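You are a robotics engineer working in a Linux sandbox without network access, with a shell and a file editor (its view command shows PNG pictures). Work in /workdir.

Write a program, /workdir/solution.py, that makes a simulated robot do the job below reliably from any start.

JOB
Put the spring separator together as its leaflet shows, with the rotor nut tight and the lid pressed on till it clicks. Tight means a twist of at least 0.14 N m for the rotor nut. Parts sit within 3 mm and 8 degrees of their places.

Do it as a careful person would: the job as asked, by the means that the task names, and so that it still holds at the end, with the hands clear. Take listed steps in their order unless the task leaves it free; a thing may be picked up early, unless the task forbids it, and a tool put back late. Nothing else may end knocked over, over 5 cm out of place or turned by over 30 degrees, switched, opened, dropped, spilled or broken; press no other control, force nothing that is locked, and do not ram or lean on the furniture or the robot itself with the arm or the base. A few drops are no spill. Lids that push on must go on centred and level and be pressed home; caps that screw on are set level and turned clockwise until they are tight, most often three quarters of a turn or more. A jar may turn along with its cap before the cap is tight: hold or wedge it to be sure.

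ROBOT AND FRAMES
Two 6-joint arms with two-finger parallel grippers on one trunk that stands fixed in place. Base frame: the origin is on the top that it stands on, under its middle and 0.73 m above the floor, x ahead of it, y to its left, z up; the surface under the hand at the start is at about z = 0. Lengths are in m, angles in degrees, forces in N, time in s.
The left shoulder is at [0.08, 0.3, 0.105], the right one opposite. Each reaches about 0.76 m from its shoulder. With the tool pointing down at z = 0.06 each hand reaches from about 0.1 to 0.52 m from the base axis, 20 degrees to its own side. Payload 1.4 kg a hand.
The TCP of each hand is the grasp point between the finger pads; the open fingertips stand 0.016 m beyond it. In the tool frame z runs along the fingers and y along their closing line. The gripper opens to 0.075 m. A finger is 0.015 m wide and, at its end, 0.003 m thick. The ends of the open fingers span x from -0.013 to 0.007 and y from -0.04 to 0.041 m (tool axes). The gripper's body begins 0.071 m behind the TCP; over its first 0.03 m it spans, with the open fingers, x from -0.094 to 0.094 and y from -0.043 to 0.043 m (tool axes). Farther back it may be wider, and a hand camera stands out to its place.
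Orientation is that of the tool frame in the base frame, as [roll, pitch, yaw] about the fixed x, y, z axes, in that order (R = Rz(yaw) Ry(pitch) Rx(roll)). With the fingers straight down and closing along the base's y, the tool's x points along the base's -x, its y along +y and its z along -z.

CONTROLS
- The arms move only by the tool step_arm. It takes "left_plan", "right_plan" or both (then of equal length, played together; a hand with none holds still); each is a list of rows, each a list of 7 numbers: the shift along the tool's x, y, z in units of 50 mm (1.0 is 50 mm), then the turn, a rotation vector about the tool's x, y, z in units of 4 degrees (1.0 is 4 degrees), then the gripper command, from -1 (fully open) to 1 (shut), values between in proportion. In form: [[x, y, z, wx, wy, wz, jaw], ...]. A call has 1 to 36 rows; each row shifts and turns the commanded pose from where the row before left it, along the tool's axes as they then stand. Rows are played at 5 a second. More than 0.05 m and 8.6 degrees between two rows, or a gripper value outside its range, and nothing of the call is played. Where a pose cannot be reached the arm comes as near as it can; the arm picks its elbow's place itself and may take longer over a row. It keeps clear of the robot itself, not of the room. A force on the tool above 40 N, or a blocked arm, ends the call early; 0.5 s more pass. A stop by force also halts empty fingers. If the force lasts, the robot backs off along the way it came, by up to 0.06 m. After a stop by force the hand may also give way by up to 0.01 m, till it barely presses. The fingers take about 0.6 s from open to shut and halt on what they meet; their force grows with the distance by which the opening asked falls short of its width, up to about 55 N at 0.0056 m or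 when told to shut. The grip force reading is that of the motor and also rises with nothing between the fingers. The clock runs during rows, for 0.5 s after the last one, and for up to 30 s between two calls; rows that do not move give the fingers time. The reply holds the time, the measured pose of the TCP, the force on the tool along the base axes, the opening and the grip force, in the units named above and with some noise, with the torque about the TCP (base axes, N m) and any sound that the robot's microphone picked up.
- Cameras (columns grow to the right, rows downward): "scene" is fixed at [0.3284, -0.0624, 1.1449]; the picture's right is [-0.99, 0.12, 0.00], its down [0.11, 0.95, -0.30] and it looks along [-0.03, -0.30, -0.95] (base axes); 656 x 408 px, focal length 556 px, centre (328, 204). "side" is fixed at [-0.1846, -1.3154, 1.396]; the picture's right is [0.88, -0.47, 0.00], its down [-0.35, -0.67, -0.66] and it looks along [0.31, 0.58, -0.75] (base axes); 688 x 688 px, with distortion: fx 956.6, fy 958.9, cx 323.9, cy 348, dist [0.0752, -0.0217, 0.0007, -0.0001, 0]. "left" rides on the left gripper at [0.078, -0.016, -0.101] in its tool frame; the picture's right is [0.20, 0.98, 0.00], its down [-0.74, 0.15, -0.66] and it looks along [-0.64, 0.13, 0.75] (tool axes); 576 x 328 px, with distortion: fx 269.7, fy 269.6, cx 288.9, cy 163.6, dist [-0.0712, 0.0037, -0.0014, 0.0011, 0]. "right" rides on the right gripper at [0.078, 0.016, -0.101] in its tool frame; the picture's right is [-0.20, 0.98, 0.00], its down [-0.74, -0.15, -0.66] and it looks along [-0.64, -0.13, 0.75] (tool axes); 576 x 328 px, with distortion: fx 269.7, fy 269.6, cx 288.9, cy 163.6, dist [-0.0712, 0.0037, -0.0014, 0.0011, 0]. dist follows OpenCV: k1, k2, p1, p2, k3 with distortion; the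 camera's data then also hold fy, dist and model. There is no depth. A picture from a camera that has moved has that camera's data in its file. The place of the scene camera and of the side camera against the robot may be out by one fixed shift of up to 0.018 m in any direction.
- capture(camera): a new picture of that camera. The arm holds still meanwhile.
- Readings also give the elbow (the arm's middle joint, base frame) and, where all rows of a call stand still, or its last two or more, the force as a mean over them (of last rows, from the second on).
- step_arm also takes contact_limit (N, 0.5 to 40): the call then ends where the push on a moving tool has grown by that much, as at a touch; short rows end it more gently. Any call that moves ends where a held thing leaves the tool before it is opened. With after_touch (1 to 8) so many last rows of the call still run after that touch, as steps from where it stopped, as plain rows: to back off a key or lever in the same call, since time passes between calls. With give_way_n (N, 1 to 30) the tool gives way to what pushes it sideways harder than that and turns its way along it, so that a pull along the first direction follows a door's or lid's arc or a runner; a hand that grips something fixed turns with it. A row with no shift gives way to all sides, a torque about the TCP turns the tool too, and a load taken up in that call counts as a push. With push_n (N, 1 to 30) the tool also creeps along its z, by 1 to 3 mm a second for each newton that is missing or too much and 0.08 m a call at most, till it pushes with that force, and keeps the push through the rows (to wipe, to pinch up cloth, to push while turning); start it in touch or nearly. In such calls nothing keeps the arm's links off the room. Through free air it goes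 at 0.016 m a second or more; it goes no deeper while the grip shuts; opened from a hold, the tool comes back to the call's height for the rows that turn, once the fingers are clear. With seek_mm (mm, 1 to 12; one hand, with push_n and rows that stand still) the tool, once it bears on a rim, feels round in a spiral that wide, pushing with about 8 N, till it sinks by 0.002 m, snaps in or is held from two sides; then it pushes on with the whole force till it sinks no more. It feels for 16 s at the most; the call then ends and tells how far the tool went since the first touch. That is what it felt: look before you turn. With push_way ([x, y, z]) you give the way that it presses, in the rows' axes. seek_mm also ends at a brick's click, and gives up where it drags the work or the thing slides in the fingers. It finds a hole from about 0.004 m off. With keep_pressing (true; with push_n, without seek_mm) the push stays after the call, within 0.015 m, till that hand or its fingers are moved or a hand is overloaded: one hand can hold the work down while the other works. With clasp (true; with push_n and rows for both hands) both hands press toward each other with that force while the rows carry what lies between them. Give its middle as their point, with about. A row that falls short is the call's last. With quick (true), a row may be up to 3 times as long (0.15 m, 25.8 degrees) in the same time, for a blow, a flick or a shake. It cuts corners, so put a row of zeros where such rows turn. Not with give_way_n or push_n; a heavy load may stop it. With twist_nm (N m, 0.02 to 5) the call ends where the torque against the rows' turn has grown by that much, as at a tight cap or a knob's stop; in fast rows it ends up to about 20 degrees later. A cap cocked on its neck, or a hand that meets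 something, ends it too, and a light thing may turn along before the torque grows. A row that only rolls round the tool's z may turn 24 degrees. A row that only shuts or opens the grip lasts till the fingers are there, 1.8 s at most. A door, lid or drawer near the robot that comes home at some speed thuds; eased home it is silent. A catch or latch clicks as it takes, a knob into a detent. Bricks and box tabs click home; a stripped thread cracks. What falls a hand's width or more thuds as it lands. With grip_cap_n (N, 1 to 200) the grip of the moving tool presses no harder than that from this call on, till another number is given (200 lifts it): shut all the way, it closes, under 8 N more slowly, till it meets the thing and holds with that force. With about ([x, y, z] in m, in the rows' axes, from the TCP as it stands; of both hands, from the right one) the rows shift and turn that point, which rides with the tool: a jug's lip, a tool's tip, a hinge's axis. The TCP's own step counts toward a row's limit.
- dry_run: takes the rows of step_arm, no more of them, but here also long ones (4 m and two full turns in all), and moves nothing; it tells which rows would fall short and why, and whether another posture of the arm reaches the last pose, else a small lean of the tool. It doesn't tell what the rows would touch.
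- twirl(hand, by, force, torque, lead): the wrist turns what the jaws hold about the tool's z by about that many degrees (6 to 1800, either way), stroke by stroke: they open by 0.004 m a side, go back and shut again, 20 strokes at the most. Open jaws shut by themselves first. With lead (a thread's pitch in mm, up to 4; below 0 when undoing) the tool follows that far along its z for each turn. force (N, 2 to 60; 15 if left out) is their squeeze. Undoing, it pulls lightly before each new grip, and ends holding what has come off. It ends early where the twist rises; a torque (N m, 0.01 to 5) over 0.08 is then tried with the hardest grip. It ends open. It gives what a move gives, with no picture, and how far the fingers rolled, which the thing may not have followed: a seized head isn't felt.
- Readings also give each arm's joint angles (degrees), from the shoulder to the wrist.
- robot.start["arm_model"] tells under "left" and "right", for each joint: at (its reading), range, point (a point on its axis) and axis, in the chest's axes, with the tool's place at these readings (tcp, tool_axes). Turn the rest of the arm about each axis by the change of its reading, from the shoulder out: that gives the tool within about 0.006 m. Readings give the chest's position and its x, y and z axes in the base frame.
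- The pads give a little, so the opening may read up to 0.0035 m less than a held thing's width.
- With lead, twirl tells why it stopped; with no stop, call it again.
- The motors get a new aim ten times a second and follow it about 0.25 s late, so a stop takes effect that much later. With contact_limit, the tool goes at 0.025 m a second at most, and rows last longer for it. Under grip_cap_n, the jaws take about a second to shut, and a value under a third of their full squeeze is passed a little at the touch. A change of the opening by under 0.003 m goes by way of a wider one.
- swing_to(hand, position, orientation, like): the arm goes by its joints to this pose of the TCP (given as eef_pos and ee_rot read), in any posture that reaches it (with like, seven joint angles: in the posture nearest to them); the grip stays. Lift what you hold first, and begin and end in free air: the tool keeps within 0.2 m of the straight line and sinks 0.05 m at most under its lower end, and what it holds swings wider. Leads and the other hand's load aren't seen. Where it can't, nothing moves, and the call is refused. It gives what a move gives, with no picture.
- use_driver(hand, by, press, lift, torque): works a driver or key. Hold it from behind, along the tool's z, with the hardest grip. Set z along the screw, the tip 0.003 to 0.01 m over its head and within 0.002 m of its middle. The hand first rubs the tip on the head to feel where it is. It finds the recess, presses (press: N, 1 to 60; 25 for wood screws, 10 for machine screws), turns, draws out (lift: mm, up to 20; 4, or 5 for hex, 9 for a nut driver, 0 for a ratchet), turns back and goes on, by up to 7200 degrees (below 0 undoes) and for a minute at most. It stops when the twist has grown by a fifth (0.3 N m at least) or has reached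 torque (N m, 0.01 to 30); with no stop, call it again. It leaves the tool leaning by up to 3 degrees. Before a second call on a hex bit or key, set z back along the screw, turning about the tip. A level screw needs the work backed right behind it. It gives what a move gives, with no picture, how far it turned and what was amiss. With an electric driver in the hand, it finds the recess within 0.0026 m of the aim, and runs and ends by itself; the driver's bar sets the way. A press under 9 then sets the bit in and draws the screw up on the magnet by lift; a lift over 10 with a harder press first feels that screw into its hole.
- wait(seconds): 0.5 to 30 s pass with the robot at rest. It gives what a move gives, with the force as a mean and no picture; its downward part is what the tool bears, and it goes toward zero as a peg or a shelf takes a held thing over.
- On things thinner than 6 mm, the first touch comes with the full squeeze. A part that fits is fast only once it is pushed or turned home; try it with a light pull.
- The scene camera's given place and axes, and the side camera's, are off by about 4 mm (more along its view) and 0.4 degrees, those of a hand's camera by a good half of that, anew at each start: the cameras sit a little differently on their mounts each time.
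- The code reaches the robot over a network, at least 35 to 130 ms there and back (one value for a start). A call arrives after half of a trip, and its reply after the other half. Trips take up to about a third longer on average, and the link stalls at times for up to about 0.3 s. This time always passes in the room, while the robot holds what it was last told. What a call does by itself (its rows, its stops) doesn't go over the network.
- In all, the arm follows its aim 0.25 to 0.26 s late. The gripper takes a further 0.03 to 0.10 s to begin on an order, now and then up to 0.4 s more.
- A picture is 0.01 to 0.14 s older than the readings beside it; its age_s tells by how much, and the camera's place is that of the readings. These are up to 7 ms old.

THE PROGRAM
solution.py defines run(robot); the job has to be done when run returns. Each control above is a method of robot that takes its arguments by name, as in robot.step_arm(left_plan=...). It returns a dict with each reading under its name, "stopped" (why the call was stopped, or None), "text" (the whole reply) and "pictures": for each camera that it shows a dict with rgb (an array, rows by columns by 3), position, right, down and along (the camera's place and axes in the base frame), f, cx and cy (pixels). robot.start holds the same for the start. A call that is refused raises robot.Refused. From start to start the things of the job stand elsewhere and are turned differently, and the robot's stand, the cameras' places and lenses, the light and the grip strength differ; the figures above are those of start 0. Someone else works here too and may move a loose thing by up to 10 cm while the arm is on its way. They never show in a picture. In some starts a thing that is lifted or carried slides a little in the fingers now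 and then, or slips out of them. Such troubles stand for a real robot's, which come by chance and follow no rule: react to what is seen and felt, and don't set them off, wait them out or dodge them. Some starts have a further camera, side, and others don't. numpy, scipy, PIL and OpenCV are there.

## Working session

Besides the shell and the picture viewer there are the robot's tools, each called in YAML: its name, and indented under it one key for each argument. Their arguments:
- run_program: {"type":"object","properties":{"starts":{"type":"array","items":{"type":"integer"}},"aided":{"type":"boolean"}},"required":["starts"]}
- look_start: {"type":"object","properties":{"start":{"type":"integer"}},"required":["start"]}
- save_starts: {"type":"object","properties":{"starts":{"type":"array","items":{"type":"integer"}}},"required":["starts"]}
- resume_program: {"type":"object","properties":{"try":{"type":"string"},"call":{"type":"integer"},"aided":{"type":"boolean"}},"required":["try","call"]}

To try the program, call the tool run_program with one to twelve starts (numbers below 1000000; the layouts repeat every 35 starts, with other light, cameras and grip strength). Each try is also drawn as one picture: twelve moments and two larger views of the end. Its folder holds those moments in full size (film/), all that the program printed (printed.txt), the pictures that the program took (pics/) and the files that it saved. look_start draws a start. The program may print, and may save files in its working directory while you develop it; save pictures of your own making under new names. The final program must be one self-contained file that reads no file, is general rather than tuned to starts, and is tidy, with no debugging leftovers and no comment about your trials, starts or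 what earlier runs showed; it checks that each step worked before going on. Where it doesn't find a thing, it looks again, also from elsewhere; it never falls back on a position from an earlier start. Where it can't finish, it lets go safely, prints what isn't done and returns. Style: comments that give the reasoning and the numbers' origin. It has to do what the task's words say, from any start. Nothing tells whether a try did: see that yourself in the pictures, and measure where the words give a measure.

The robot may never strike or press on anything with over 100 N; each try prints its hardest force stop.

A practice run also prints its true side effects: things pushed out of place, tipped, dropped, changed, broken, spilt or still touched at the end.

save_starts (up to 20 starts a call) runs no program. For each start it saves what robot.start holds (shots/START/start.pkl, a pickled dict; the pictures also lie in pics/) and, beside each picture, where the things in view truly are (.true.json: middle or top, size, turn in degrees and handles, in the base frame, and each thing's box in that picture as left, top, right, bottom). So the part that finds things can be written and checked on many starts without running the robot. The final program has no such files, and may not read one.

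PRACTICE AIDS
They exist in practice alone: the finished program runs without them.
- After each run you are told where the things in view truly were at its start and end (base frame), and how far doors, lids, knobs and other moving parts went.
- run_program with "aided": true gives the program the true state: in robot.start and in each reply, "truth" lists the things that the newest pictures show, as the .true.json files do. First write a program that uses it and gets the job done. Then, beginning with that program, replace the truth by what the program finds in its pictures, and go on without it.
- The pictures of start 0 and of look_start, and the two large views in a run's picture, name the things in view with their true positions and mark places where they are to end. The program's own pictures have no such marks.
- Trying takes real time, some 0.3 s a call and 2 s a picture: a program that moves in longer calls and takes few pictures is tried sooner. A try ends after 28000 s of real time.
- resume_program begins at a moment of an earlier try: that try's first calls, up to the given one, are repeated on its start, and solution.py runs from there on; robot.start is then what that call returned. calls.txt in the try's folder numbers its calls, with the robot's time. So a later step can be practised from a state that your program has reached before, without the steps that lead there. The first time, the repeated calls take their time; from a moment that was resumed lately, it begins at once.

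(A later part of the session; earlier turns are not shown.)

```bash
cd /workdir; cat src/p2_shapes.py; cat src/p9_debug.py
```

```text
# ---------------------------------------------------------------- shapes

class Shape:
    """Turned profiles and convex blocks, with points along their sharp edges."""

    def __init__(self, pitch=2.0):
        self.pitch = pitch
        self.points, self.tangents = np.zeros((0, 3)), np.zeros((0, 3))
        self.cones = np.zeros((0, 6))  # centre x, y, then r, z at both ends
        self.profiles, self.blocks = [], []
        self.low, self.high = np.full(3, np.inf), np.full(3, -np.inf)
        self.telltale = -np.inf  # of a thing that is nearly round, only the edges beyond this x tell its turn

    def _edge(self, points, tangents):
        self.points = np.vstack([self.points, points])
        self.tangents = np.vstack([self.tangents, np.broadcast_to(tangents, points.shape)])

    def _enclose(self, corners):
        self.low = np.minimum(self.low, np.min(corners, 0))
        self.high = np.maximum(self.high, np.max(corners, 0))

    def lines(self, corners):
        for a, b in zip(np.array(corners[:-1], float), np.array(corners[1:], float)):
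            n = max(1, round(length(b - a) / self.pitch))
            self._edge(a + np.outer((np.arange(n) + 0.5) / n, b - a), unit(b - a))
        return self

    def loop(self, corners):
        return self.lines(corners + corners[:1])

    def turned(self, profile, at=(0, 0), smooth=(), gap=0):
        """A closed (r, z) profile; its corners are edges, but for `smooth` ones and a `gap` toward +x."""
        self.profiles.append((np.array(at), np.array(profile, float)))
        for i, ((r, z), end) in enumerate(zip(profile, profile[1:] + profile[:1])):
            self._enclose([(at[0] - r, at[1] - r, z), (at[0] + r, at[1] + r, z)])
            if r or end[0]:
                self.cones = np.vstack([self.cones, [*at, r, z, *end]])
            if r and i not in smooth:
                n = max(12, round(2 * np.pi * r / self.pitch))
                a = np.radians(gap + (360 - 2 * gap) * (np.arange(n) + 0.5) / n)
                self._edge(np.c_[at[0] + r * np.cos(a), at[1] + r * np.sin(a), z + 0 * a],
                           np.c_[-np.sin(a), np.cos(a), 0 * a])
        return self

    def block(self, corners):
        self._enclose(corners)
        self.blocks.append(np.unique(ConvexHull(corners).equations.round(6), axis=0))
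        return self

    def box(self, xs, ys, zs, yaw=0):
        corners = apply(turn(Z, yaw), np.array([(x, y, z) for x in xs for y in ys for z in zs], float))
        for i in range(8):
            for bit in (1, 2, 4):
                if not i & bit:
                    self.lines([corners[i], corners[i + bit]])
        return self.block(corners)

    @property
    def middle(self):
        return (self.low + self.high) / 2

    @property
    def size(self):
        return self.high - self.low

    @property
    def radius(self):
        return length(self.size) / 2

    def resting(self, T):
        """The shape turned like T, on the table with its middle over the origin."""
        x, y, _ = apply(T, self.middle[None])[0]
        rims = apply(T, self.cones[:, [0, 1, 3]])[:, 2] - self.cones[:, 2] * length(T[2, :2])
        return shift([-x, -y, -np.r_[rims, apply(T, self.points)[:, 2]].min()]) @ T

    def edges(self, eye):
        """The sharp edges and the flanks of the round walls, as seen from `eye`."""
        points, tangents = [self.points], [self.tangents]
        for x, y, r0, z0, r1, z1 in self.cones[self.cones[:, 5] - self.cones[:, 3] > 2]:
            slope = (r1 - r0) / (z1 - z0)
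            cosine = (r0 + slope * (eye[2] - z0)) / np.hypot(eye[0] - x, eye[1] - y)
            if abs(cosine) < 1:
                z = np.arange(z0 + self.pitch / 2, z1, self.pitch) - z0
                for a in np.arctan2(eye[1] - y, eye[0] - x) + np.arccos(cosine) * np.array([-1, 1]):
                    out = np.array([np.cos(a), np.sin(a), 0])
                    points.append([x, y, z0] + r0 * out + np.outer(z, Z + slope * out))
                    tangents.append(np.tile(unit(Z + slope * out), (len(z), 1)))
        return np.vstack(points), np.vstack(tangents)

    def hides(self, eye, points):
        """Which points have this shape between them and the eye."""
        way, far = unit(points - eye), length(points - eye) - 0.8
        hidden = np.zeros(len(points), bool)
        with np.errstate(all='ignore'):
            for x, y, r0, z0, r1, z1 in self.cones:
                ex, ey = eye[0] - x, eye[1] - y
                if z0 == z1:
                    t = (z0 - eye[2]) / way[:, 2]
                    r = np.hypot(ex + t * way[:, 0], ey + t * way[:, 1])
                    hidden |= (t > 0) & (t < far) & ((r - r0) * (r - r1) < 0)
                    continue
                slope = (r1 - r0) / (z1 - z0)
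                r = r0 + slope * (eye[2] - z0)
                a = 1 - (1 + slope ** 2) * way[:, 2] ** 2
                b = way @ [ex, ey, -slope * r]
                root = np.sqrt(b * b - a * (ex * ex + ey * ey - r * r))
                for t in ((-b - root) / a, (-b + root) / a):
                    z = eye[2] + t * way[:, 2]
                    hidden |= (t > 0) & (t < far) & ((z - z0) * (z - z1) < 0)
            for planes in self.blocks:
                slant = way @ planes[:, :3].T
                t = -(planes[:, :3] @ eye + planes[:, 3]) / slant
                enter, leave = np.where(slant < 0, t, 0).max(1), np.where(slant > 0, t, np.inf).min(1)
                hidden |= (enter < leave) & (enter < far)
        return hidden

    def distance(self, points, within=np.inf):
        """How far the points are outside the shape (negative inside), up to `within`."""
        best = np.full(len(points), within, float)
        x, y, z = points.T
        for at, a in self.profiles:
            r = np.hypot(x - at[0], y - at[1])
            near = np.maximum(r - a[:, 0].max(), z - a[:, 1].max()) < best
            out, up = r[near] - a[:, :1], z[near] - a[:, 1:]
            run, rise = (np.roll(a, -1, 0) - a).T[..., None]
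            along = np.clip((out * run + up * rise) / (run ** 2 + rise ** 2), 0, 1)
            inside = (((up >= 0) != (up >= rise)) & ((run * up - rise * out) * rise > 0)).sum(0) % 2
            best[near] = np.minimum(best[near], np.hypot(out - along * run, up - along * rise).min(0) * (1 - 2 * inside))
        for planes in self.blocks:
            d = planes[:, :3] @ points.T + planes[:, 3:]
            best = np.minimum(best, np.sqrt((np.maximum(d, 0) ** 2).sum(0)) + np.minimum(d.max(0), 0))
        return best


# The sizes were measured on the parts by fitting these models to close pictures
# from many sides. Each model stands upright, with z = 0 at its foot.

def base_shape():
    """The origin is under the shaft; +x points to the cup's ring and the notch."""
    s = Shape().box((-54.2, 134.2), (-51.6, 51.6), (0, 5.5))
    s.turned([(0, 5.5), (47, 5.5), (47, 78), (42.7, 78), (41, 76), (41, 70), (0, 70)], smooth=(4,), gap=12)
    for y in (-1, 1):
        s.lines([(41.9, 8.1 * y, 78), (46.2, 8.9 * y, 78)])
        for x in (-45.3, 125.3):
            s.turned([(0, 5.5), (3.5, 5.5), (3.5, 8.5), (0, 8.5)], at=(x, 42.7 * y), smooth=(1,))
    s.turned([(26, 5.5), (30.5, 5.5), (30.5, 12), (27.5, 12), (26, 10)], at=(98, 0), smooth=(3,))
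    s.turned([(0, 70), (9, 70), (9, 73), (0, 73)])
    s.box((-4, 4), (-4, 4), (73, 95))
    return s.turned([(0, 95), (3, 95), (3, 108.8), (0, 108.8)])


def cup_shape():
    return Shape().turned([(0, 0), (24.6, 0), (27.5, 55), (24.4, 55), (21.5, 3), (0, 3)], smooth=(4,))


def rotor_shape():
    s = Shape(1.5).turned([(0, 0), (32, 0), (32, 3.9), (10, 3.9), (10, 25.8), (0, 25.8)])
    s.loop([(4.36 * x, 4.36 * y, 25.8) for x, y in ((1, 1), (-1, 1), (-1, -1), (1, -1))])
    for yaw in (0, 90, 180, 270):
        s.box((9, 30.9), (-1.4, 1.4), (3.9, 12.7), yaw)
    return s


def nut_shape():
    """A knurled head with a chamfer, on a collar."""
    return Shape(1.2).turned([(3.25, 0), (9.5, 0), (9.5, 3), (12.2, 3), (12.2, 13), (11.4, 14), (3.25, 14)],
                             smooth=(0, 1, 2))


def drum_shape():
    """+x runs along the chute; the key sits under its root."""
    s = Shape().turned([(37.5, 0), (40, 0), (40, 62), (37.5, 62)])
    s.box((38, 104), (-12, 12), (26, 47.5)).box((38, 47.1), (-6.6, 6.6), (0, 14))
    s.telltale = 48
    return s.loop([(68 + 2.2 * x, 9.1 * y, 47.5) for x, y in ((1, 1), (-1, 1), (-1, -1), (1, -1))])


def gate_shape():
    """The blade is thin along x and has an eye near its end."""
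    s = Shape(1.2).box((-5.6, 5.6), (-10.8, 10.8), (21.7, 37)).box((-1.5, 1.5), (-8.3, 8.3), (0, 21.7))
    for x in (-1.5, 1.5):
        s.loop([(x, 3.3 * np.cos(a), 6.3 + 3.3 * np.sin(a)) for a in np.arange(12) * np.pi / 6])
    return s


def lid_shape():
    return Shape().turned([(11.3, 0), (36, 0), (36, 7.2), (42, 7.2), (42, 11), (16, 11), (16, 27),
                           (12.5, 27), (11.3, 25.4)], smooth=(0, 2, 7))


def hopper_shape():
    return Shape(1.5).turned([(7.6, 0), (10.2, 0), (10.2, 14.5), (14.8, 14.5), (14.8, 18.6), (28, 36),
                              (28, 46), (24.9, 46), (24.9, 36), (7.6, 18.9)], smooth=(0, 2, 4))


def rest_shape():
    return Shape().box((-19.8, 19.8), (1.75, 17.9), (0, 13.8)).box((-19.8, 19.8), (-17.9, -1.75), (0, 13.8))


def leaflet_shape():
    """An A3 sheet that leans back toward +x on its stand; the origin is under its lower edge."""
    sheet = [(0, -210, 1), (0, 210, 1), (135, 210, 265), (135, -210, 265)]
    return Shape(8).loop(sheet).block(sheet + [(193, -210, 0), (193, 210, 0)])



# DEBUG
import pickle, time, traceback, sys, types, io
np.set_printoptions(linewidth=200, suppress=True, precision=2)
VERBOSE = True
RESUME = None
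LOG = []
def log(*a):
    if VERBOSE: LOG.append(' '.join(map(str, a)))
    if VERBOSE == 2: print(LOG[-1])

def extra(r):
    return {k: v for k, v in r.items() if k not in ('t', 'stopped', 'text', 'pictures', 'truth', 'taken', 'stops so far') and not k.startswith('chest') and not any(k.startswith(s + t) for s in ('left', 'right') for t in ('_', ' joints'))} or ''

def truth(r, *names):
    return [(t['name'][-5:], np.round(1000 * np.array(t['centre'])), t['yaw'], t['tilt']) for t in r.get('truth', []) if t['name'] in names]

class Recorder:
    def __init__(s, robot):
        s.robot, s.start, s.Refused, s.calls = robot, robot.start, robot.Refused, []
    def __getattr__(s, name):
        if name.startswith('__'): raise AttributeError(name)
        def call(**k):
            try:
                r = getattr(s.robot, name)(**k)
            except s.Refused as e:
                s.calls.append((name, k, str(e))); raise
            c = dict(r); c['pictures'] = {n: {**p, 'rgb': cv2.imencode('.png', p['rgb'])[1]} for n, p in r.get('pictures', {}).items()}
            s.calls.append((name, k, c))
            if name == 'capture': log('[%d]' % len(s.calls))
            return r
        return call
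    def save(s):
        with open('log.txt', 'w') as f: f.write('\n'.join(LOG) + '\n')
        with open('rec.pkl', 'wb') as f: pickle.dump((dict(s.start), s.calls), f)
        with open('states.pkl', 'wb') as f: pickle.dump(STATES, f)
        with open('ckpt.pkl', 'wb') as f: pickle.dump(CKPT, f)

STATES, CKPT = {}, {}
_view = World.view
def _spy(w, rig, picture=None):
    v = _view(w, rig, picture)
    if hasattr(w.robot, 'calls'):
        everything = [w.base, w.rest] + w.leaflets + w.parts
        STATES[len(w.robot.calls)] = dict(errors=[r.errors.copy() for r in w.arms + w.cameras], poses=[t.spot and (t.pose.copy(), t.seated) for t in everything],
            arms=[(a.joints, a.opening, a.load and everything.index(a.load), a.grip) for a in w.arms])
    return v
World.view = _spy

def _shared(w):
    out = {'robot': w.robot}
    for i, t in enumerate([w.base, w.rest] + w.leaflets + w.parts):
        out['shape%d' % i] = t.shape
        if t in w.parts: out['grasps%d' % i] = t.grasps
    return out

def checkpoint(fitter):
    w = fitter.world
    if not hasattr(w.robot, 'calls'): return
    ids = {id(v): k for k, v in _shared(w).items()}
    class P(pickle.Pickler):
        def persistent_id(s, o):
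            if isinstance(o, type) and globals().get(o.__name__) is o and o.__module__ == Fitter.__module__: return 'class:' + o.__name__
            return ids.get(id(o))
    replies = [a.reply for a in w.arms]
    for a in w.arms: a.reply = {k: v for k, v in a.reply.items() if k != 'pictures'}
    f = io.BytesIO()
    try: P(f).dump(fitter)
    except Exception as e: log('ckpt failed', e)
    CKPT[len(w.robot.calls)] = f.getvalue(); log('CKPT', len(w.robot.calls))

def restore(folder, n, robot):
    start = pickle.load(open(folder + '/rec.pkl', 'rb'))[0]
    w = World(types.SimpleNamespace(start=start)); w.robot = robot; shared = _shared(w)
    class U(pickle.Unpickler):
        def persistent_load(s, k): return globals()[k[6:]] if k.startswith('class:') else shared[k]
    return U(io.BytesIO(pickle.load(open(folder + '/ckpt.pkl', 'rb'))[n])).load(), start

def run(robot):
    robot = Recorder(robot); t0 = time.time(), time.process_time()
    try:
        fitter = None
        if RESUME:
            fitter, robot.start = restore(*RESUME, robot)
            robot.calls = [('skip', {}, '')] * RESUME[1]
        main(robot, fitter)
    except Exception:
        log(traceback.format_exc()); print(traceback.format_exc()[-600:])
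    print('calls', len(robot.calls), 'real %.0f cpu %.0f' % (time.time() - t0[0], time.process_time() - t0[1]))
    robot.save()
```

```bash
cd /workdir; for s in 55 46 53; do echo == $s; grep -n "ERRAND\|SETBACK\|^verify\|^square\|^shut\|^shove\|^errand" runs/027_start$s/log.txt | cut -c1-190 | head -70; done
```

```text
== 55
47:errand hopper 25
48:ERRAND right hopper (array([ 360., -420.,    0.]), np.float64(0.0)) w 56 gap 72 down 1.00 t 48.8
55:SETBACK the hopper is not where it was
57:ERRAND right catch cup seat w 55 gap 71 down 1.00 t 59.0
62:shut [-0.04 -0.25  0.55 -0.02  0.08 -0.11] 52.8 [-0.11 -0.14 -0.96 -0.12  0.08 -0.11]
85:ERRAND right rotor seat w 20 gap 36 down 0.97 t 88.9
91:shut [-0.16 -0.8   0.19 -0.07  0.13 -0.14] 18.700000000000003 [ 0.07 -0.34  0.23 -0.04  0.14  0.34]
169:ERRAND right rotor nut seat w 24.2 gap 40.2 down 0.99 t 177.8
173:shut [ 0.42 -0.28 -0.26  0.19  0.12  0.06] 23.5 [-0.55 -0.06 -1.2  -0.02  0.03  0.05]
333:ERRAND right drum seat w 24 gap 32 down 0.99 t 469.0
337:shut [ 0.18 -0.57 -0.27  0.01  0.14  0.07] 23.5 [-0.57 -0.61 -1.56  0.01  0.14  0.07]
343:SETBACK the drum slipped out
352:errand drum inf
353:SETBACK there is no way to grasp the drum
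361:errand drum inf
362:SETBACK there is no way to grasp the drum
370:errand drum inf
371:SETBACK there is no way to grasp the drum
405:errand drum inf
406:SETBACK there is no way to grasp the drum
488:SETBACK the drum is nowhere to be seen
497:errand drum inf
498:SETBACK there is no way to grasp the drum
506:errand drum inf
507:SETBACK there is no way to grasp the drum
515:errand drum inf
516:SETBACK there is no way to grasp the drum
== 46
37:errand hopper 25
38:ERRAND right hopper (array([140.,  20.,   0.]), np.float64(0.0)) w 56 gap 72 down 1.00 t 48.9
42:shut [ 0.17 -0.99 -0.27  0.01  0.03  0.13] 53.6 [-0.04 -0.18  0.22 -0.09  0.03  0.03]
53:ERRAND right catch cup seat w 55 gap 71 down 1.00 t 78.5
57:shut [-0.03  0.55  0.73 -0.04 -0.07 -0.04] 52.8 [-0.16  0.87  0.84  0.05  0.05  0.06]
95:ERRAND right rotor seat w 20 gap 36 down 0.99 t 130.1
99:shut [-0.08 -0.32 -0.75 -0.03  0.06 -0.02] 18.9 [-0.13 -0.68 -0.92  0.   -0.14  0.08]
132:ERRAND right rotor nut seat w 24.2 gap 40.2 down 0.99 t 168.8
137:shut [ 0.02  0.52 -0.4   0.09  0.19  0.03] 23.8 [ 0.04  0.63 -0.39 -0.13  0.18 -0.07]
139:SETBACK the rotor nut slipped out
149:ERRAND right rotor nut seat w 24.2 gap 40.2 down 0.99 t 194.3
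154:ERRAND right rotor nut seat w 24.2 gap 40.2 down 0.99 t 204.4
158:shut [ 0.15 -0.2  -0.26 -0.02 -0.15  0.12] 23.8 [ 0.3  -0.04 -0.28 -0.01 -0.15  0.12]
164:SETBACK the rotor nut slipped out
176:errand rotor nut inf
177:shove rotor nut inf None
178:errand rotor nut inf
179:SETBACK there is no way to grasp the rotor nut
189:errand rotor nut inf
190:shove rotor nut inf None
191:errand rotor nut inf
192:SETBACK there is no way to grasp the rotor nut
202:errand rotor nut inf
203:shove rotor nut inf None
204:errand rotor nut inf
205:SETBACK there is no way to grasp the rotor nut
221:errand rotor nut inf
222:shove rotor nut inf None
223:errand rotor nut inf
224:SETBACK there is no way to grasp the rotor nut
240:errand rotor nut inf
241:shove rotor nut inf None
242:errand rotor nut inf
243:SETBACK there is no way to grasp the rotor nut
254:errand rotor nut inf
255:errand rotor nut inf
256:SETBACK there is no way to grasp the rotor nut
264:errand rotor nut inf
265:shove rotor nut inf None
266:errand rotor nut inf
267:SETBACK there is no way to grasp the rotor nut
== 53
64:errand chute gate 134
65:ERRAND right chute gate (array([ 336., -511.,    6.]), np.float64(0.0)) w 37 gap 53 down 1.00 t 58.9
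69:shut [ 0.37 -0.31 -0.14 -0.08 -0.09 -0.1 ] 36.0 [ 0.29 -1.09 -0.23  0.12 -0.07 -0.  ]
80:ERRAND right catch cup seat w 55 gap 71 down 1.00 t 91.0
85:shut [ 0.01  0.41  0.95  0.19 -0.08 -0.28] 53.3 [-0.77  0.46 -0.01 -0.21 -0.01 -0.08]
109:ERRAND right rotor seat w 20 gap 36 down 0.97 t 119.3
113:shut [ 0.66 -0.48  0.15  0.01  0.19 -0.07] 18.9 [ 0.55  0.22  0.21 -0.09  0.18 -0.07]
142:ERRAND right rotor nut seat w 24.2 gap 40.2 down 0.99 t 154.6
147:shut [-0.57 -0.37 -0.25  0.17 -0.03 -0.22] 23.8 [ 0.16  0.12 -0.42  0.07 -0.02 -0.22]
269:ERRAND right drum seat w 24 gap 40 down 1.00 t 393.4
273:shut [-0.79  0.47  0.47 -0.18  0.11 -0.24] 23.7 [-1.26  0.68  0.57 -0.18  0.11 -0.24]
275:SETBACK the drum slipped out
287:ERRAND right drum seat w 24 gap 40 down 1.00 t 418.4
294:ERRAND right drum seat w 24 gap 40 down 1.00 t 426.0
298:shut [-0.01  0.38  1.13 -0.23  0.15  0.05] 23.7 [-0.09  0.18  0.66  0.07  0.17  0.05]
331:errand chute gate 95
332:ERRAND right chute gate seat w 21.6 gap 37.6 down 0.84 t 472.9
336:shut [-0.36  0.25  0.69  0.32  0.1  -0.12] 21.0 [-0.13 -0.23  0.23  0.34 -0.09 -0.1 ]
340:SETBACK the chute gate cannot be put there as it is held
350:errand chute gate 95
351:ERRAND right chute gate seat w 21.6 gap 37.6 down 0.84 t 500.1
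355:shut [-0.31 -0.89  0.35  0.24  0.07 -0.39] 21.1 [-0.51 -0.06 -0.37 -0.24 -0.17 -0.36]
359:SETBACK the chute gate cannot be put there as it is held
368:errand chute gate 94
369:ERRAND right chute gate seat w 21.6 gap 37.6 down 0.84 t 524.3
373:shut [ 0.52  0.41  0.1  -0.09 -0.19 -0.1 ] 21.0 [ 0.34  0.27 -0.82 -0.1  -0.1  -0.11]
495:SETBACK the gate does not go in
504:errand chute gate 103
505:ERRAND right chute gate seat w 21.6 gap 37.6 down 0.84 t 621.4
509:shut [0.15 0.72 0.47 0.11 0.05 0.28] 21.0 [ 0.39  0.99  0.23 -0.03  0.03  0.2 ]
513:SETBACK the chute gate cannot be put there as it is held
521:errand chute gate 103
522:ERRAND right chute gate seat w 21.6 gap 37.6 down 0.84 t 645.8
526:shut [ 0.67 -0.01  0.35 -0.   -0.19 -0.1 ] 21.0 [ 0.19 -1.02 -0.01  0.29 -0.15  0.06]
531:SETBACK the chute gate cannot be put there as it is held
540:errand chute gate 103
541:ERRAND right chute gate seat w 21.6 gap 37.6 down 0.84 t 669.9
546:shut [-0.04 -0.44  0.52  0.02  0.2  -0.06] 21.1 [-0.16 -0.19 -0.01  0.02  0.19 -0.06]
550:SETBACK the chute gate cannot be put there as it is held
558:errand chute gate 103
559:ERRAND right chute gate seat w 21.6 gap 37.6 down 0.84 t 694.3
563:shut [-0.41 -0.08  0.35  0.26 -0.06  0.24] 21.0 [ 0.12  0.46 -0.18  0.08 -0.09  0.07]
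567:SETBACK the chute gate cannot be put there as it is held
575:errand chute gate 103
576:ERRAND right chute gate seat w 21.6 gap 37.6 down 0.84 t 718.6
580:shut [-0.01 -0.29 -0.09  0.03 -0.1  -0.16] 21.0 [-0.06 -0.03 -0.27 -0.03 -0.08  0.09]
584:SETBACK the chute gate cannot be put there as it is held
```

```bash
cd /workdir; cat src/p4_arm.py; cat src/p1_math.py | head -100
```

```text
# ---------------------------------------------------------------- cameras and arms

class FixedCamera:
    """The scene or side camera: up to 18 mm and about 0.4 degrees from its given place."""

    def __init__(self, name, picture):
        self.name = name
        self.given = frame([picture['right'], picture['down'], picture['along']], picture['position'])
        self.spread = np.array([10, 10, 10, 0.4, 0.4, 0.4])
        self.errors = np.zeros(6)

    def camera(self, joints, errors):
        return self.given @ motion(errors + 0 * joints)


def finger_points():
    """One finger, with y counted outward from its pad: a plate, 12 mm wide and 3 thick at the tip.

    Its front edge is straight, its back slants at 45 degrees and it thickens
    toward the root, as side pictures of the gripper show.
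    """
    points = []
    for z in (16, 13, 10, 6, 2, -3, -9, -16, -24, -32, -42, -52, -60):
        back = np.interp(-z, [-16, 32, 42], [-9, -58, -92])
        thick = np.interp(-z, [-16, 17, 52], [3, 10, 27])
        for x in np.linspace(back, 4, 2 + int((4 - back) / (5 if z > -10 else 10))):
            points += [(x, 0, z), (x, thick, z)]
    return np.array(points)


FINGER = finger_points()
TIP = 16       # the fingertips, beyond the TCP
TIP_MIDDLE = -2.5  # their middle, along the tool's x
STIFFNESS = np.array([80, 80, 80, 40, 10, 10])  # of the joints, in N m per radian
BLOCKED = 16   # N; the joints' friction alone reads as up to 15
WIDEST = 75    # the full opening
BACK = 32      # the hand stops this far short of a part, to look at it
DRAWN_IN = np.array([-35, 115, 75, 90])  # shoulder, elbow and wrist with the hand high and near the arm's foot
UPRIGHT = np.array([-5, 80, 80, 90])     # and with the elbow over the foot, where it is in nobody's way
PALM = np.array([(x, y, -72, 15) for x in (-82, -58, -34, -10) for y in (-40, -14, 14, 40)]
                + [(-44, 0, z, 31) for z in (-100, -130, -160, -190)])
PALM_FACE = np.array([(x, y, z) for x in (-94, -4) for y in (-66, 66) for z in (-62, -90)])
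PLATE = np.array([42, 105, 55])  # half the length and width of an arm's mounting plate, and its first joint's height
# The post between the arms: a round foot, then a tube that leans back.
POLE = np.array([(0, 0, z, 54) for z in (10, 40)] + [(-0.36 * (z - 90), 0, z, 34) for z in range(90, 600, 35)])


class Chain:
    """The kinematics of one arm as its readings have them."""

    def __init__(self, start, side):
        model, chest = start['arm_model'][side], np.array(start['chest position'])
        real = [i for i, (low, high) in enumerate(model['range']) if high > low]
        self.at, self.limits = np.array(model['at'])[real], np.array(model['range'])[real]
        self.points = P = 1000 * (np.array(model['point'])[real] + chest)
        self.axes = A = unit(np.array(model['axis'])[real])
        self.tool = frame(model['tool_axes'], np.array(model['tcp']) + chest)
        # A turning base, three parallel hinges, and two wrist axes that meet: this has a closed inverse.
        wrist = P[5] + A[5] * ((P[4] - P[5]) @ A[5])
        self.wrist = apply(inverse(self.tool), wrist[None])[0]
        out = unit((wrist - P[0]) * [1, 1, 0])
        across = np.cross(Z, out)
        self.shoulder = (P[1] - P[0]) @ out, P[1][2]
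        self.links = [length(np.cross(P[i + 1] - P[i], across)) for i in (1, 2)]
        self.links.append(abs((wrist - P[3]) @ np.cross(across, A[4])))
        pointing = self.tool[:3, 2]
        self.signs = np.sign([A[0] @ Z, *(A[1:4] @ across), A[4] @ np.cross(pointing, across), A[5] @ pointing])
        self.zero = self.at - self.signs * self._angles(self.tool)
        # Balls that hold the links, each with the joint that carries it; the wrist's motor stands out along its axis.
        balls = [(0, P[0] * [1, 1, 0] + h * Z, 42) for h in (30, 70, 110)]
        balls += [(i, P[i] + t * (P[i + 1] - P[i]), 38) for i in (1, 2) for t in np.linspace(0, 1, 7)]
        above = np.cross(unit(P[3] - P[2]), across)  # the forearm leaves the elbow 60 mm above this line
        balls += [(2, P[2] + t * (P[3] - P[2]) + 60 * (1 - t) * above, 38) for t in (0.15, 0.35, 0.55)]
        balls += [(3, wrist + d * unit(P[4] - wrist), 33) for d in (45, 75)]
        self.carriers, self.balls, self.radii = map(np.array, zip(*balls))

    def _angles(self, T):
        R = T[..., :3, :3]
        wrist = T[..., :3, 3] + R @ self.wrist - self.points[0] * [1, 1, 0]
        out = unit(wrist * [1, 1, 0])
        across, pointing = np.cross(Z, out), R[..., 2]
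        pitch = np.arctan2((pointing * out).sum(-1), -pointing[..., 2])
        aside = np.arcsin(np.clip((pointing * across).sum(-1), -1, 1))
        upper, fore, last = self.links
        r = length(wrist[..., :2]) - last * np.sin(pitch) - self.shoulder[0]
        h = wrist[..., 2] + last * np.cos(pitch) - self.shoulder[1]
        span = np.hypot(r, h)
        with np.errstate(invalid='ignore'):
            lift = np.arctan2(r, h) - np.arccos((upper ** 2 + span ** 2 - fore ** 2) / (2 * upper * span))
            elbow = np.arccos((span ** 2 - upper ** 2 - fore ** 2) / (2 * upper * fore))
        hinge = out * np.cos(pitch)[..., None] + Z * np.sin(pitch)[..., None]
        roll = np.arctan2((R[..., 1] * hinge).sum(-1), -(R[..., 0] * hinge).sum(-1))
        swing = np.arctan2(out[..., 1], out[..., 0])
        return np.degrees(np.stack([swing, lift, elbow, np.pi - pitch - lift - elbow, aside, roll], -1))

    def joints_for(self, T):
        """The joint angles for tool poses; NaN where the arm is too short."""
        return self.zero + self.signs * self._angles(T)

    def margin(self, joints):
        """Degrees to the nearest end of a joint."""
        return np.nan_to_num(np.minimum(joints - self.limits[:, 0], self.limits[:, 1] - joints).min(-1), nan=-99)

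    def moved(self, joints):
        """How each link has moved since the start."""
        F = turn(self.axes, joints - self.at)
        F[..., :3, 3] = self.points - (F[..., :3, :3] @ self.points[..., None])[..., 0]
        for i in range(1, 6):
            F[..., i, :, :] = F[..., i - 1, :, :] @ F[..., i, :, :]
        return F

    def forward(self, joints):
        return self.moved(joints)[..., 5, :, :] @ self.tool

    def loads(self, joints):
        """The torque of the arm's own weight on each joint (N m), from rough masses of the links."""
        F, P = self.moved(joints), self.points
        masses = np.array([0, 1.2, 1.0, 0.45, 0.4, 0.7])
        middles = np.vstack([(P[:-1] + P[1:]) / 2, apply(self.tool, np.array([[-40.0, 0, -100]]))])
        middles, points = (apply(F, p[:, None])[..., 0, :] for p in (middles, P))
        beyond = np.triu(np.ones((6, 6))) * masses
        levers = beyond @ middles - beyond.sum(1)[:, None] * points
        axes = (F[..., :3, :3] @ self.axes[..., None])[..., 0]
        return (axes * np.cross(levers, -9.81e-3 * Z)).sum(-1)


class Arm:
    """An arm with what is known of its errors. Poses here are true ones; the robot gets them as it reads them."""

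    # The errors, with how large they may be: the foot's shift and tilt, each
    # joint's zero, how much it gives per N m, and the camera's seat on the hand.
    FOOT, ZERO, GIVE, SEAT = slice(0, 6), slice(6, 12), slice(12, 18), slice(18, 24)
    spread = np.array([6, 6, 3, 0.6, 0.6, 0.01,
                       1, 1, 1, 3, 3, 3,
                       0.001, 0.1, 0.1, 0.4, 0.4, 0.4,
                       2, 2, 4, 0.4, 0.4, 0.4])

    def __init__(self, robot, side):
        self.robot, self.name = robot, side
        self.chain = Chain(robot.start, side)
        picture = robot.start['pictures'][side]
        self.seat = inverse(self.chain.tool) @ frame(
            [picture['right'], picture['down'], picture['along']], picture['position'])
        lens = self.seat[:3, 3] - 12 * self.seat[:3, 2]
        stalk = [(*(lens * [t, t, 1]), 8) for t in (0, 0.2, 0.4, 0.6)]
        self.body = np.vstack([PALM, stalk, [(*lens, 21)]])
        self.foot = self.chain.points[0] * [1, 1, 0]
        self.errors = np.zeros(len(self.spread))
        self.gap = WIDEST   # how far the fingers are to open
        self.closed = False
        self.load = None    # the thing in the fingers,
        self.grip = None    # its pose in the tool's frame,
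        self.anchor = None  # and that pose when it was grasped or last slid
        self.heard = ''     # the sounds since it was grasped
        self.barred = []    # postures that it could not get to
        self.home = np.r_[0, DRAWN_IN, 0]  # where it waits while the other works
        self.read(robot.start)
        self.aim = self.joints  # where the motors' command would bring the joints in free air

    def read(self, reply):
        self.reply = reply
        self.heard += str(reply.get('heard', ''))
        R = Rotation.from_euler('xyz', reply[self.name + '_ee_rot'], degrees=True).as_matrix()
        self.joints = self.chain.joints_for(frame(R.T, reply[self.name + '_eef_pos']))
        self.opening = 1000 * reply[self.name + '_opening']
        self.force = np.array(reply[self.name + '_ft_force'])
        self.torque = np.array(reply[self.name + '_ft_torque'])

    def _bent(self, joints, errors):
        return joints + errors[..., self.ZERO] + errors[..., self.GIVE] * self.chain.loads(joints)

    def _stand(self, errors):
        return shift(self.foot) @ motion(errors[..., self.FOOT]) @ shift(-self.foot)

    def tool(self, joints, errors=None):
        errors = self.errors if errors is None else errors
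        return self._stand(errors) @ self.chain.forward(self._bent(joints, errors))

    def camera(self, joints, errors):
        return self.tool(joints, errors) @ self.seat @ motion(errors[..., self.SEAT])

    @property
    def pose(self):
        return self.tool(self.joints)

    @property
    def told(self):
        """Where the tool would be if nothing held the soft joints back."""
        return self.tool(self.aim)

    @property
    def eye(self):
        """The camera's pose in the tool's frame."""
        return self.seat @ motion(self.errors[self.SEAT])

    def joints_for(self, T):
        """The readings at which the tool truly is at T."""
        bent = self.chain.joints_for(inverse(self._stand(self.errors)) @ T)
        known = np.nan_to_num(bent)
        joints = known
        for _ in range(3):
            joints = joints + known - self._bent(joints, self.errors)
        return joints + 0 * bent

    def eased(self, T, pivot=None):
        """T, tipped outward just enough for the wrist's range, which ends first high up.

        The pivot (tool frame) stays put: the load's foot, or else the fingertips.
        """
        if pivot is None:
            pivot = self.grip[:3, 3] if self.load else TIP * Z
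        point = T[..., :3, 3] + (T[..., :3, :3] @ pivot[..., None])[..., 0]
        axis, tip, eased = np.cross(unit((point - self.foot) * [1, 1, 0]), Z), 0, T
        for _ in range(3):
            over = np.nan_to_num(self.joints_for(eased)[..., 3] - self.chain.limits[3, 1] + 2)
            tip = np.clip(tip + over / 1.5, 0, 10)  # a degree of lean unbends the wrist by about 1.5
            eased = shift(point) @ turn(axis, tip) @ shift(-point) @ T
        return eased

    def link_balls(self, joints):
        F = self._stand(self.errors) @ self.chain.moved(self._bent(joints, self.errors))
        return apply(F[..., self.chain.carriers, :, :], self.chain.balls[:, None])[..., 0, :]

    @staticmethod
    def fingers(gap):
        one = FINGER + gap / 2 * Y
        return one, one * [1, -1, 1]

    def hand(self, gap):
        """Balls (x, y, z, radius) that stand for the hand, in the tool's frame."""
        points = np.vstack(self.fingers(gap))
        return np.vstack([np.c_[points, np.zeros(len(points))], self.body])

    def outside(self):
        """The same for the hand as it is, with its load."""
        if not self.load:
            return self.hand(self.gap)
        points = apply(self.grip, self.load.shape.points[::6])
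        return np.vstack([np.c_[points, np.zeros(len(points))], self.hand(self.opening)])

    def balls(self, joints):
        """Balls for the whole arm in one posture, in the base frame."""
        hand = self.hand(self.opening)
        return np.vstack([np.c_[apply(self.tool(joints), hand[:, :3]), hand[:, 3]],
                          np.c_[self.link_balls(joints), self.chain.radii]])

    def springs(self, force, torque=0 * Z):
        """How far the joints' command has to lead them (degrees) to press on the load's foot like this (N, N m)."""
        F = self.chain.moved(self.joints)
        axes, points = (F[:, :3, :3] @ self.chain.axes[..., None])[..., 0], apply(F, self.chain.points[:, None])[:, 0]
        levers = ((self.pose @ self.grip)[:3, 3] - points) / 1000
        return np.degrees((axes * (np.cross(levers, force) + torque)).sum(1) / STIFFNESS)

    def play(self, path, free=True):
        """Go through these joint readings; tells whether the last was reached without a stop.

        Rows are relative, so the command itself never shows. But whatever the joints miss
        it by in `free` air is sag, drift or friction, and the next move makes up for most of it.
        """
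        path = np.reshape(path, (-1, 6))
        if self.chain.margin(path).min() < -1:
            raise Setback('the %s arm does not reach that far' % self.name)
        path = np.vstack([self.aim, np.clip(path, *self.chain.limits.T)])
        poses = self.chain.forward(np.vstack([self.aim] + [self.joint_line(a, b, 45) for a, b in zip(path, path[1:])]))
        steps = twist_of(inverse(poses[:-1]) @ poses[1:]) / [50, 50, 50, 4, 4, 4]
        rows = np.c_[steps, np.full(len(steps), 1 if self.closed else 1 - 2 * self.gap / WIDEST)].tolist()
        for first in range(0, len(rows), 36):
            before = self.opening
            self.read(self.robot.step_arm(**{self.name + '_plan': rows[first:first + 36]}))
            if self.reply['stopped'] or extra(self.reply): log('REPLY', self.reply['stopped'], extra(self.reply), 'open', self.opening)
            if self.load and ('left the tool' in str(self.reply['stopped']) or self.opening < before - 6):
                part, self.load, self.aim = self.load, None, self.joints
                part.lost(self.pose @ self.grip)
                self.open()
                self.draw_back()
                raise Setback('the %s slipped out' % part.name)
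            if self.reply['stopped'] or any('out of reach' in key for key in self.reply):
                self.aim = self.joints
                return False
        self.aim = path[-1] + 0.7 * free * (self.joints - path[-1])
        return True

    def line(self, goal, free=True):
        """Tell the tool to go straight to a pose, by 6 mm (or degrees) a row at most."""
        told = self.told
        count = int(length(twist_of(inverse(told) @ goal).reshape(2, 3)).max() / 6) + 1
        return self.play(self.joints_for(between(told, goal, np.arange(1, count + 1) / count)), free)

    def settle(self, goal, within):
        """Go to a pose in free air, and again until the tool is that near to it or meets something."""
        goal = self.eased(goal)
        for _ in range(6):
            if not self.line(goal) or length((goal - self.pose)[:3, 3]) < within or length(self.force) > BLOCKED:
                return

    def close_in(self, goal):
        """Come to a pose along the fingers, from 14 mm short of it."""
        self.settle(goal @ shift(-14 * Z), 2)
        if length(self.force) < BLOCKED:
            self.settle(goal, 1.2)

    def shut(self):
        self.closed = True
        self.play([self.aim] * 2, free=False)

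    def take(self, part, grip):
        self.load, self.grip, self.anchor, self.heard = part, grip, grip, ''

    def open(self):
        """Let go, after easing off: a hand that still pressed would jump."""
        self.play(self.joints, free=False)
        self.closed, self.load = False, None
        self.play([self.aim] * 2, free=False)

    def drawn_back(self, T):
        return self.eased(T @ shift(-BACK * Z), TIP * Z)

    def draw_back(self):
        """Back off along the fingers; near the end of its reach the arm lifts from the shoulder instead."""
        goal = self.drawn_back(self.pose)
        if self.chain.margin(self.joints_for(goal)) > -1:
            self.line(goal)
        else:
            self.play(self.joint_line(self.aim, self.aim - [0, 4, 0, 0, 0, 0], 6))

    def joint_line(self, start, end, step=30):
        """Readings from `start` to `end`, so close that no row goes over `step` mm or 8.2 degrees."""
        poses = self.chain.forward(np.linspace(start, end, 21))
        moves = twist_of(inverse(poses[:-1]) @ poses[1:])
        count = 20 * max(length(moves[:, :3]).max() / step, length(moves[:, 3:]).max() / 8.2)
        return np.linspace(start, end, int(count) + 2)[1:]

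"""Put the spring separator together: cup, rotor, nut, drum, gate, lid, hopper.

The program keeps a model of every part and fits it to the edges in its
pictures. The same fits tell how far each arm truly is from its readings, which
is what lets it enter fits of under a millimetre.

Lengths are in mm and angles in degrees, except in the calls to the robot.
Poses are 4 x 4 matrices; most helpers also take stacks of them.
"""
from functools import cached_property
from itertools import product
from typing import NamedTuple

import cv2
import numpy as np
from scipy.sparse.csgraph import dijkstra
from scipy.spatial import ConvexHull
from scipy.spatial.distance import cdist
from scipy.spatial.transform import Rotation

X, Y, Z = np.eye(3)


class Setback(Exception):
    """A step did not work; the caller may look again and retry."""


# ---------------------------------------------------------------- poses

def motion(twist):
    """The pose with this shift (first three) and rotation vector (last three)."""
    twist = np.asarray(twist, float)
    T = np.zeros(twist.shape[:-1] + (4, 4))
    turns = Rotation.from_rotvec(twist[..., 3:].reshape(-1, 3), degrees=True)
    T[..., :3, :3] = turns.as_matrix().reshape(twist.shape[:-1] + (3, 3))
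    T[..., :3, 3] = twist[..., :3]
    T[..., 3, 3] = 1
    return T


def twist_of(T):
    turns = Rotation.from_matrix(T[..., :3, :3].reshape(-1, 3, 3)).as_rotvec(degrees=True)
    return np.concatenate([T[..., :3, 3], turns.reshape(T.shape[:-2] + (3,))], -1)


def shift(by):
    by = np.asarray(by, float)
    return motion(np.concatenate([by, 0 * by], -1))


def turn(axis, angle):
    by = np.asarray(angle, float)[..., None] * axis
    return motion(np.concatenate([0 * by, by], -1))


def frame(axes, metres):
    """The pose with these three axes (rounded, so made square again) at this place."""
    T = shift(1000 * np.asarray(metres))
    T[:3, :3] = Rotation.from_matrix(np.transpose(axes)).as_matrix()
    return T


def inverse(T):
    return np.linalg.inv(T)


def apply(T, points):
    return points @ np.swapaxes(T[..., :3, :3], -1, -2) + T[..., None, :3, 3]


def length(v):
    return np.linalg.norm(v, axis=-1)


def unit(v):
    return v / np.maximum(length(v), 1e-12)[..., None]


def angle_between(a, b):
    return np.degrees(np.arccos(np.clip((a * b).sum(-1), -1, 1)))


def between(A, B, parts):
    """Poses on the straight way from A to B, at these parts of it."""
    step = twist_of(inverse(A) @ B)
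    return A @ motion(np.multiply.outer(parts, step))


def adjoint(T):
    """Takes a small twist in T's own frame to the frame that T is given in."""
    R = T[:3, :3]
    return np.block([[R, np.radians(np.cross(T[:3, 3], R.T).T)], [np.zeros((3, 3)), R]])


DOWN = turn(Y, 180)  # fingers down, closing along y, the camera toward -x
```

```bash
cd /workdir; sed -n 333,362p runs/027_start55/log.txt | cut -c1-230; echo; sed -n 132,180p runs/027_start46/log.txt | cut -c1-230; cd dev; cat slips.py | head -40
```

```text
ERRAND right drum seat w 24 gap 32 down 0.99 t 469.0
way right 18 30 [np.int32(0), np.int32(2), np.int32(12), 1] 0.0
[269]
look right base 0.47 rotor 0.60 r nut 0.41 drum 0.74
shut [ 0.18 -0.57 -0.27  0.01  0.14  0.07] 23.5 [-0.57 -0.61 -1.56  0.01  0.14  0.07]
[274]
look right base 0.47 rotor 0.59 r nut 0.36
  load drum merit 0.50 share 0.18 chi 12.0 off anchor [-1.   -0.14 -0.99  0.67 -0.43  0.02] open 23.5
way right 23 30 [np.int32(0), np.int32(8), np.int32(24), 1] 0.0
REPLY stopped in row 10 (right hand): the held thing left the tool; the commanded pose is now the measured one {'stopped in row 10 (right hand)': 'the held thing left the tool; the commanded pose is now the measured one'} open 0.0
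SETBACK the drum slipped out
CKPT 278
way right 1 29 [np.int32(0), 1] 0.0
[280]
look scene base 0.54  rest 0.49 h cup 0.47 rotor 0.54 r nut 0.80  gate 0.48 lid 0.73 opper 0.53
search scene drum [0.78 0.25 0.19 0.15] (array([ 208., -124.,   31.]), np.float64(-0.0), False)
[281]
look side base 0.47  rest 0.55 h cup 0.73 rotor 0.58 r nut 0.40 lid 0.68
CKPT 281
errand drum inf
SETBACK there is no way to grasp the drum
CKPT 281
[282]
look scene base 0.55  rest 0.48 h cup 0.47 rotor 0.52 r nut 0.83  gate 0.51 lid 0.72 opper 0.54
search scene drum [0.66 0.24 0.15 0.14] (array([ 208., -124.,   31.]), np.float64(-0.0), False)
[283]
look side base 0.46  rest 0.54 h cup 0.73 rotor 0.56 r nut 0.44 lid 0.68
CKPT 283
errand drum inf
SETBACK there is no way to grasp the drum

ERRAND right rotor nut seat w 24.2 gap 40.2 down 0.99 t 168.8
way right 22 30 [np.int32(0), np.int32(2), np.int32(23), 1] 0.0
[105]
    track base share 0.38 merit 0.36 chi 26.7
look right  rest 0.49 h cup 0.67 rotor 0.60 r nut 0.56  gate 0.49 lid 0.80
shut [ 0.02  0.52 -0.4   0.09  0.19  0.03] 23.8 [ 0.04  0.63 -0.39 -0.13  0.18 -0.07]
REPLY stopped in row 6 (right hand): the held thing left the tool; the commanded pose is now the measured one {'stopped in row 6 (right hand)': 'the held thing left the tool; the commanded pose is now the measured one'} open 0.0
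SETBACK the rotor nut slipped out
CKPT 112
way right 1 29 [np.int32(0), 1] 0.1
[114]
    track gate rest share 1.00 merit 0.34 chi 2.7
look scene base 0.59 h cup 0.56 rotor 0.66 drum 0.70  gate 0.56 lid 0.77 opper 0.74
search scene rotor nut [0.72 0.24 0.23 0.2 ] (array([  12., -160.,    7.]), np.float64(1.0), False)
[115]
look side base 0.48  rest 0.41 h cup 0.62 rotor 0.49 r nut 0.50 drum 0.60  gate 0.50 opper 0.66
CKPT 115
ERRAND right rotor nut seat w 24.2 gap 40.2 down 0.99 t 194.3
way right 1 28 [np.int32(0), 1] 0.0
[117]
look right r nut 0.56 lid 0.81 opper 0.63
CKPT 117
ERRAND right rotor nut seat w 24.2 gap 40.2 down 0.99 t 204.4
way right 3 27 [np.int32(0), np.int32(21), 1] 0.0
[119]
look right base 0.42  rest 0.51 h cup 0.68 rotor 0.54 r nut 0.54  gate 0.46 lid 0.78
shut [ 0.15 -0.2  -0.26 -0.02 -0.15  0.12] 23.8 [ 0.3  -0.04 -0.28 -0.01 -0.15  0.12]
[125]
look right base 0.43  rest 0.50 h cup 0.60 rotor 0.63  gate 0.49 lid 0.78
  load rotor nut merit 0.61 share 0.44 chi 6.5 off anchor [-0.86 -0.34 -0.56 -0.1   0.56  0.12] open 23.8
way right 10 30 [np.int32(0), np.int32(23), 1] 0.0
REPLY stopped in row 7 (right hand): the held thing left the tool; the commanded pose is now the measured one {'stopped in row 7 (right hand)': 'the held thing left the tool; the commanded pose is now the measured one'} open 0.0
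SETBACK the rotor nut slipped out
CKPT 129
way right 1 30 [np.int32(0), 1] 0.0
[131]
    track gate rest share 1.00 merit 0.33 chi 2.9
look scene base 0.58 h cup 0.56 rotor 0.69 drum 0.67  gate 0.59 lid 0.79 opper 0.72
search scene rotor nut [0.4  0.4  0.33 0.32] (array([260., -31.,  12.]), np.float64(0.0), True)
[132]
    track rotor nut share 0.91 merit 0.15 chi 5.3
look side base 0.46  rest 0.38 h cup 0.65 rotor 0.49 drum 0.60  gate 0.50 opper 0.63
search side rotor nut [0.35 0.32 0.29 0.29] (array([493., 288.,  12.]), np.float64(0.0), True)
CKPT 132
errand rotor nut inf
shove rotor nut inf None
errand rotor nut inf
SETBACK there is no way to grasp the rotor nut
CKPT 132
import pickle,glob,sys,numpy as np
for run in sorted(glob.glob('/workdir/runs/%s_start*'%sys.argv[1])):
    try: start,calls=pickle.load(open(run+'/rec.pkl','rb'))
    except Exception: continue
    z0=None; prev=None; n0=0
    for i,c in enumerate(calls):
        if not isinstance(c[2],dict) or c[0]!='step_arm': continue
        side='left' if 'left_plan' in c[1] else 'right'; r=c[2]; p=1000*np.array(r[side+'_eef_pos']); rows=c[1][side+'_plan']
        if rows[-1][6]==1 and prev is not None and prev[1][-1][6]!=1: z0,t0,w0,n0=p,r['t'],r[side+'_opening'],i
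        if 'left the tool' in str(r['stopped']) and z0 is not None: print(run[14:],i,'w %.0f'%(1000*w0),'calls since',i-n0,'dt %.1f'%(r['t']-t0),'from',(prev[0]-z0).round(),'to',(p-z0).round(),r['stopped'][11:17],'of',len(rows),r.get('heard',''))
        prev=p,rows
```

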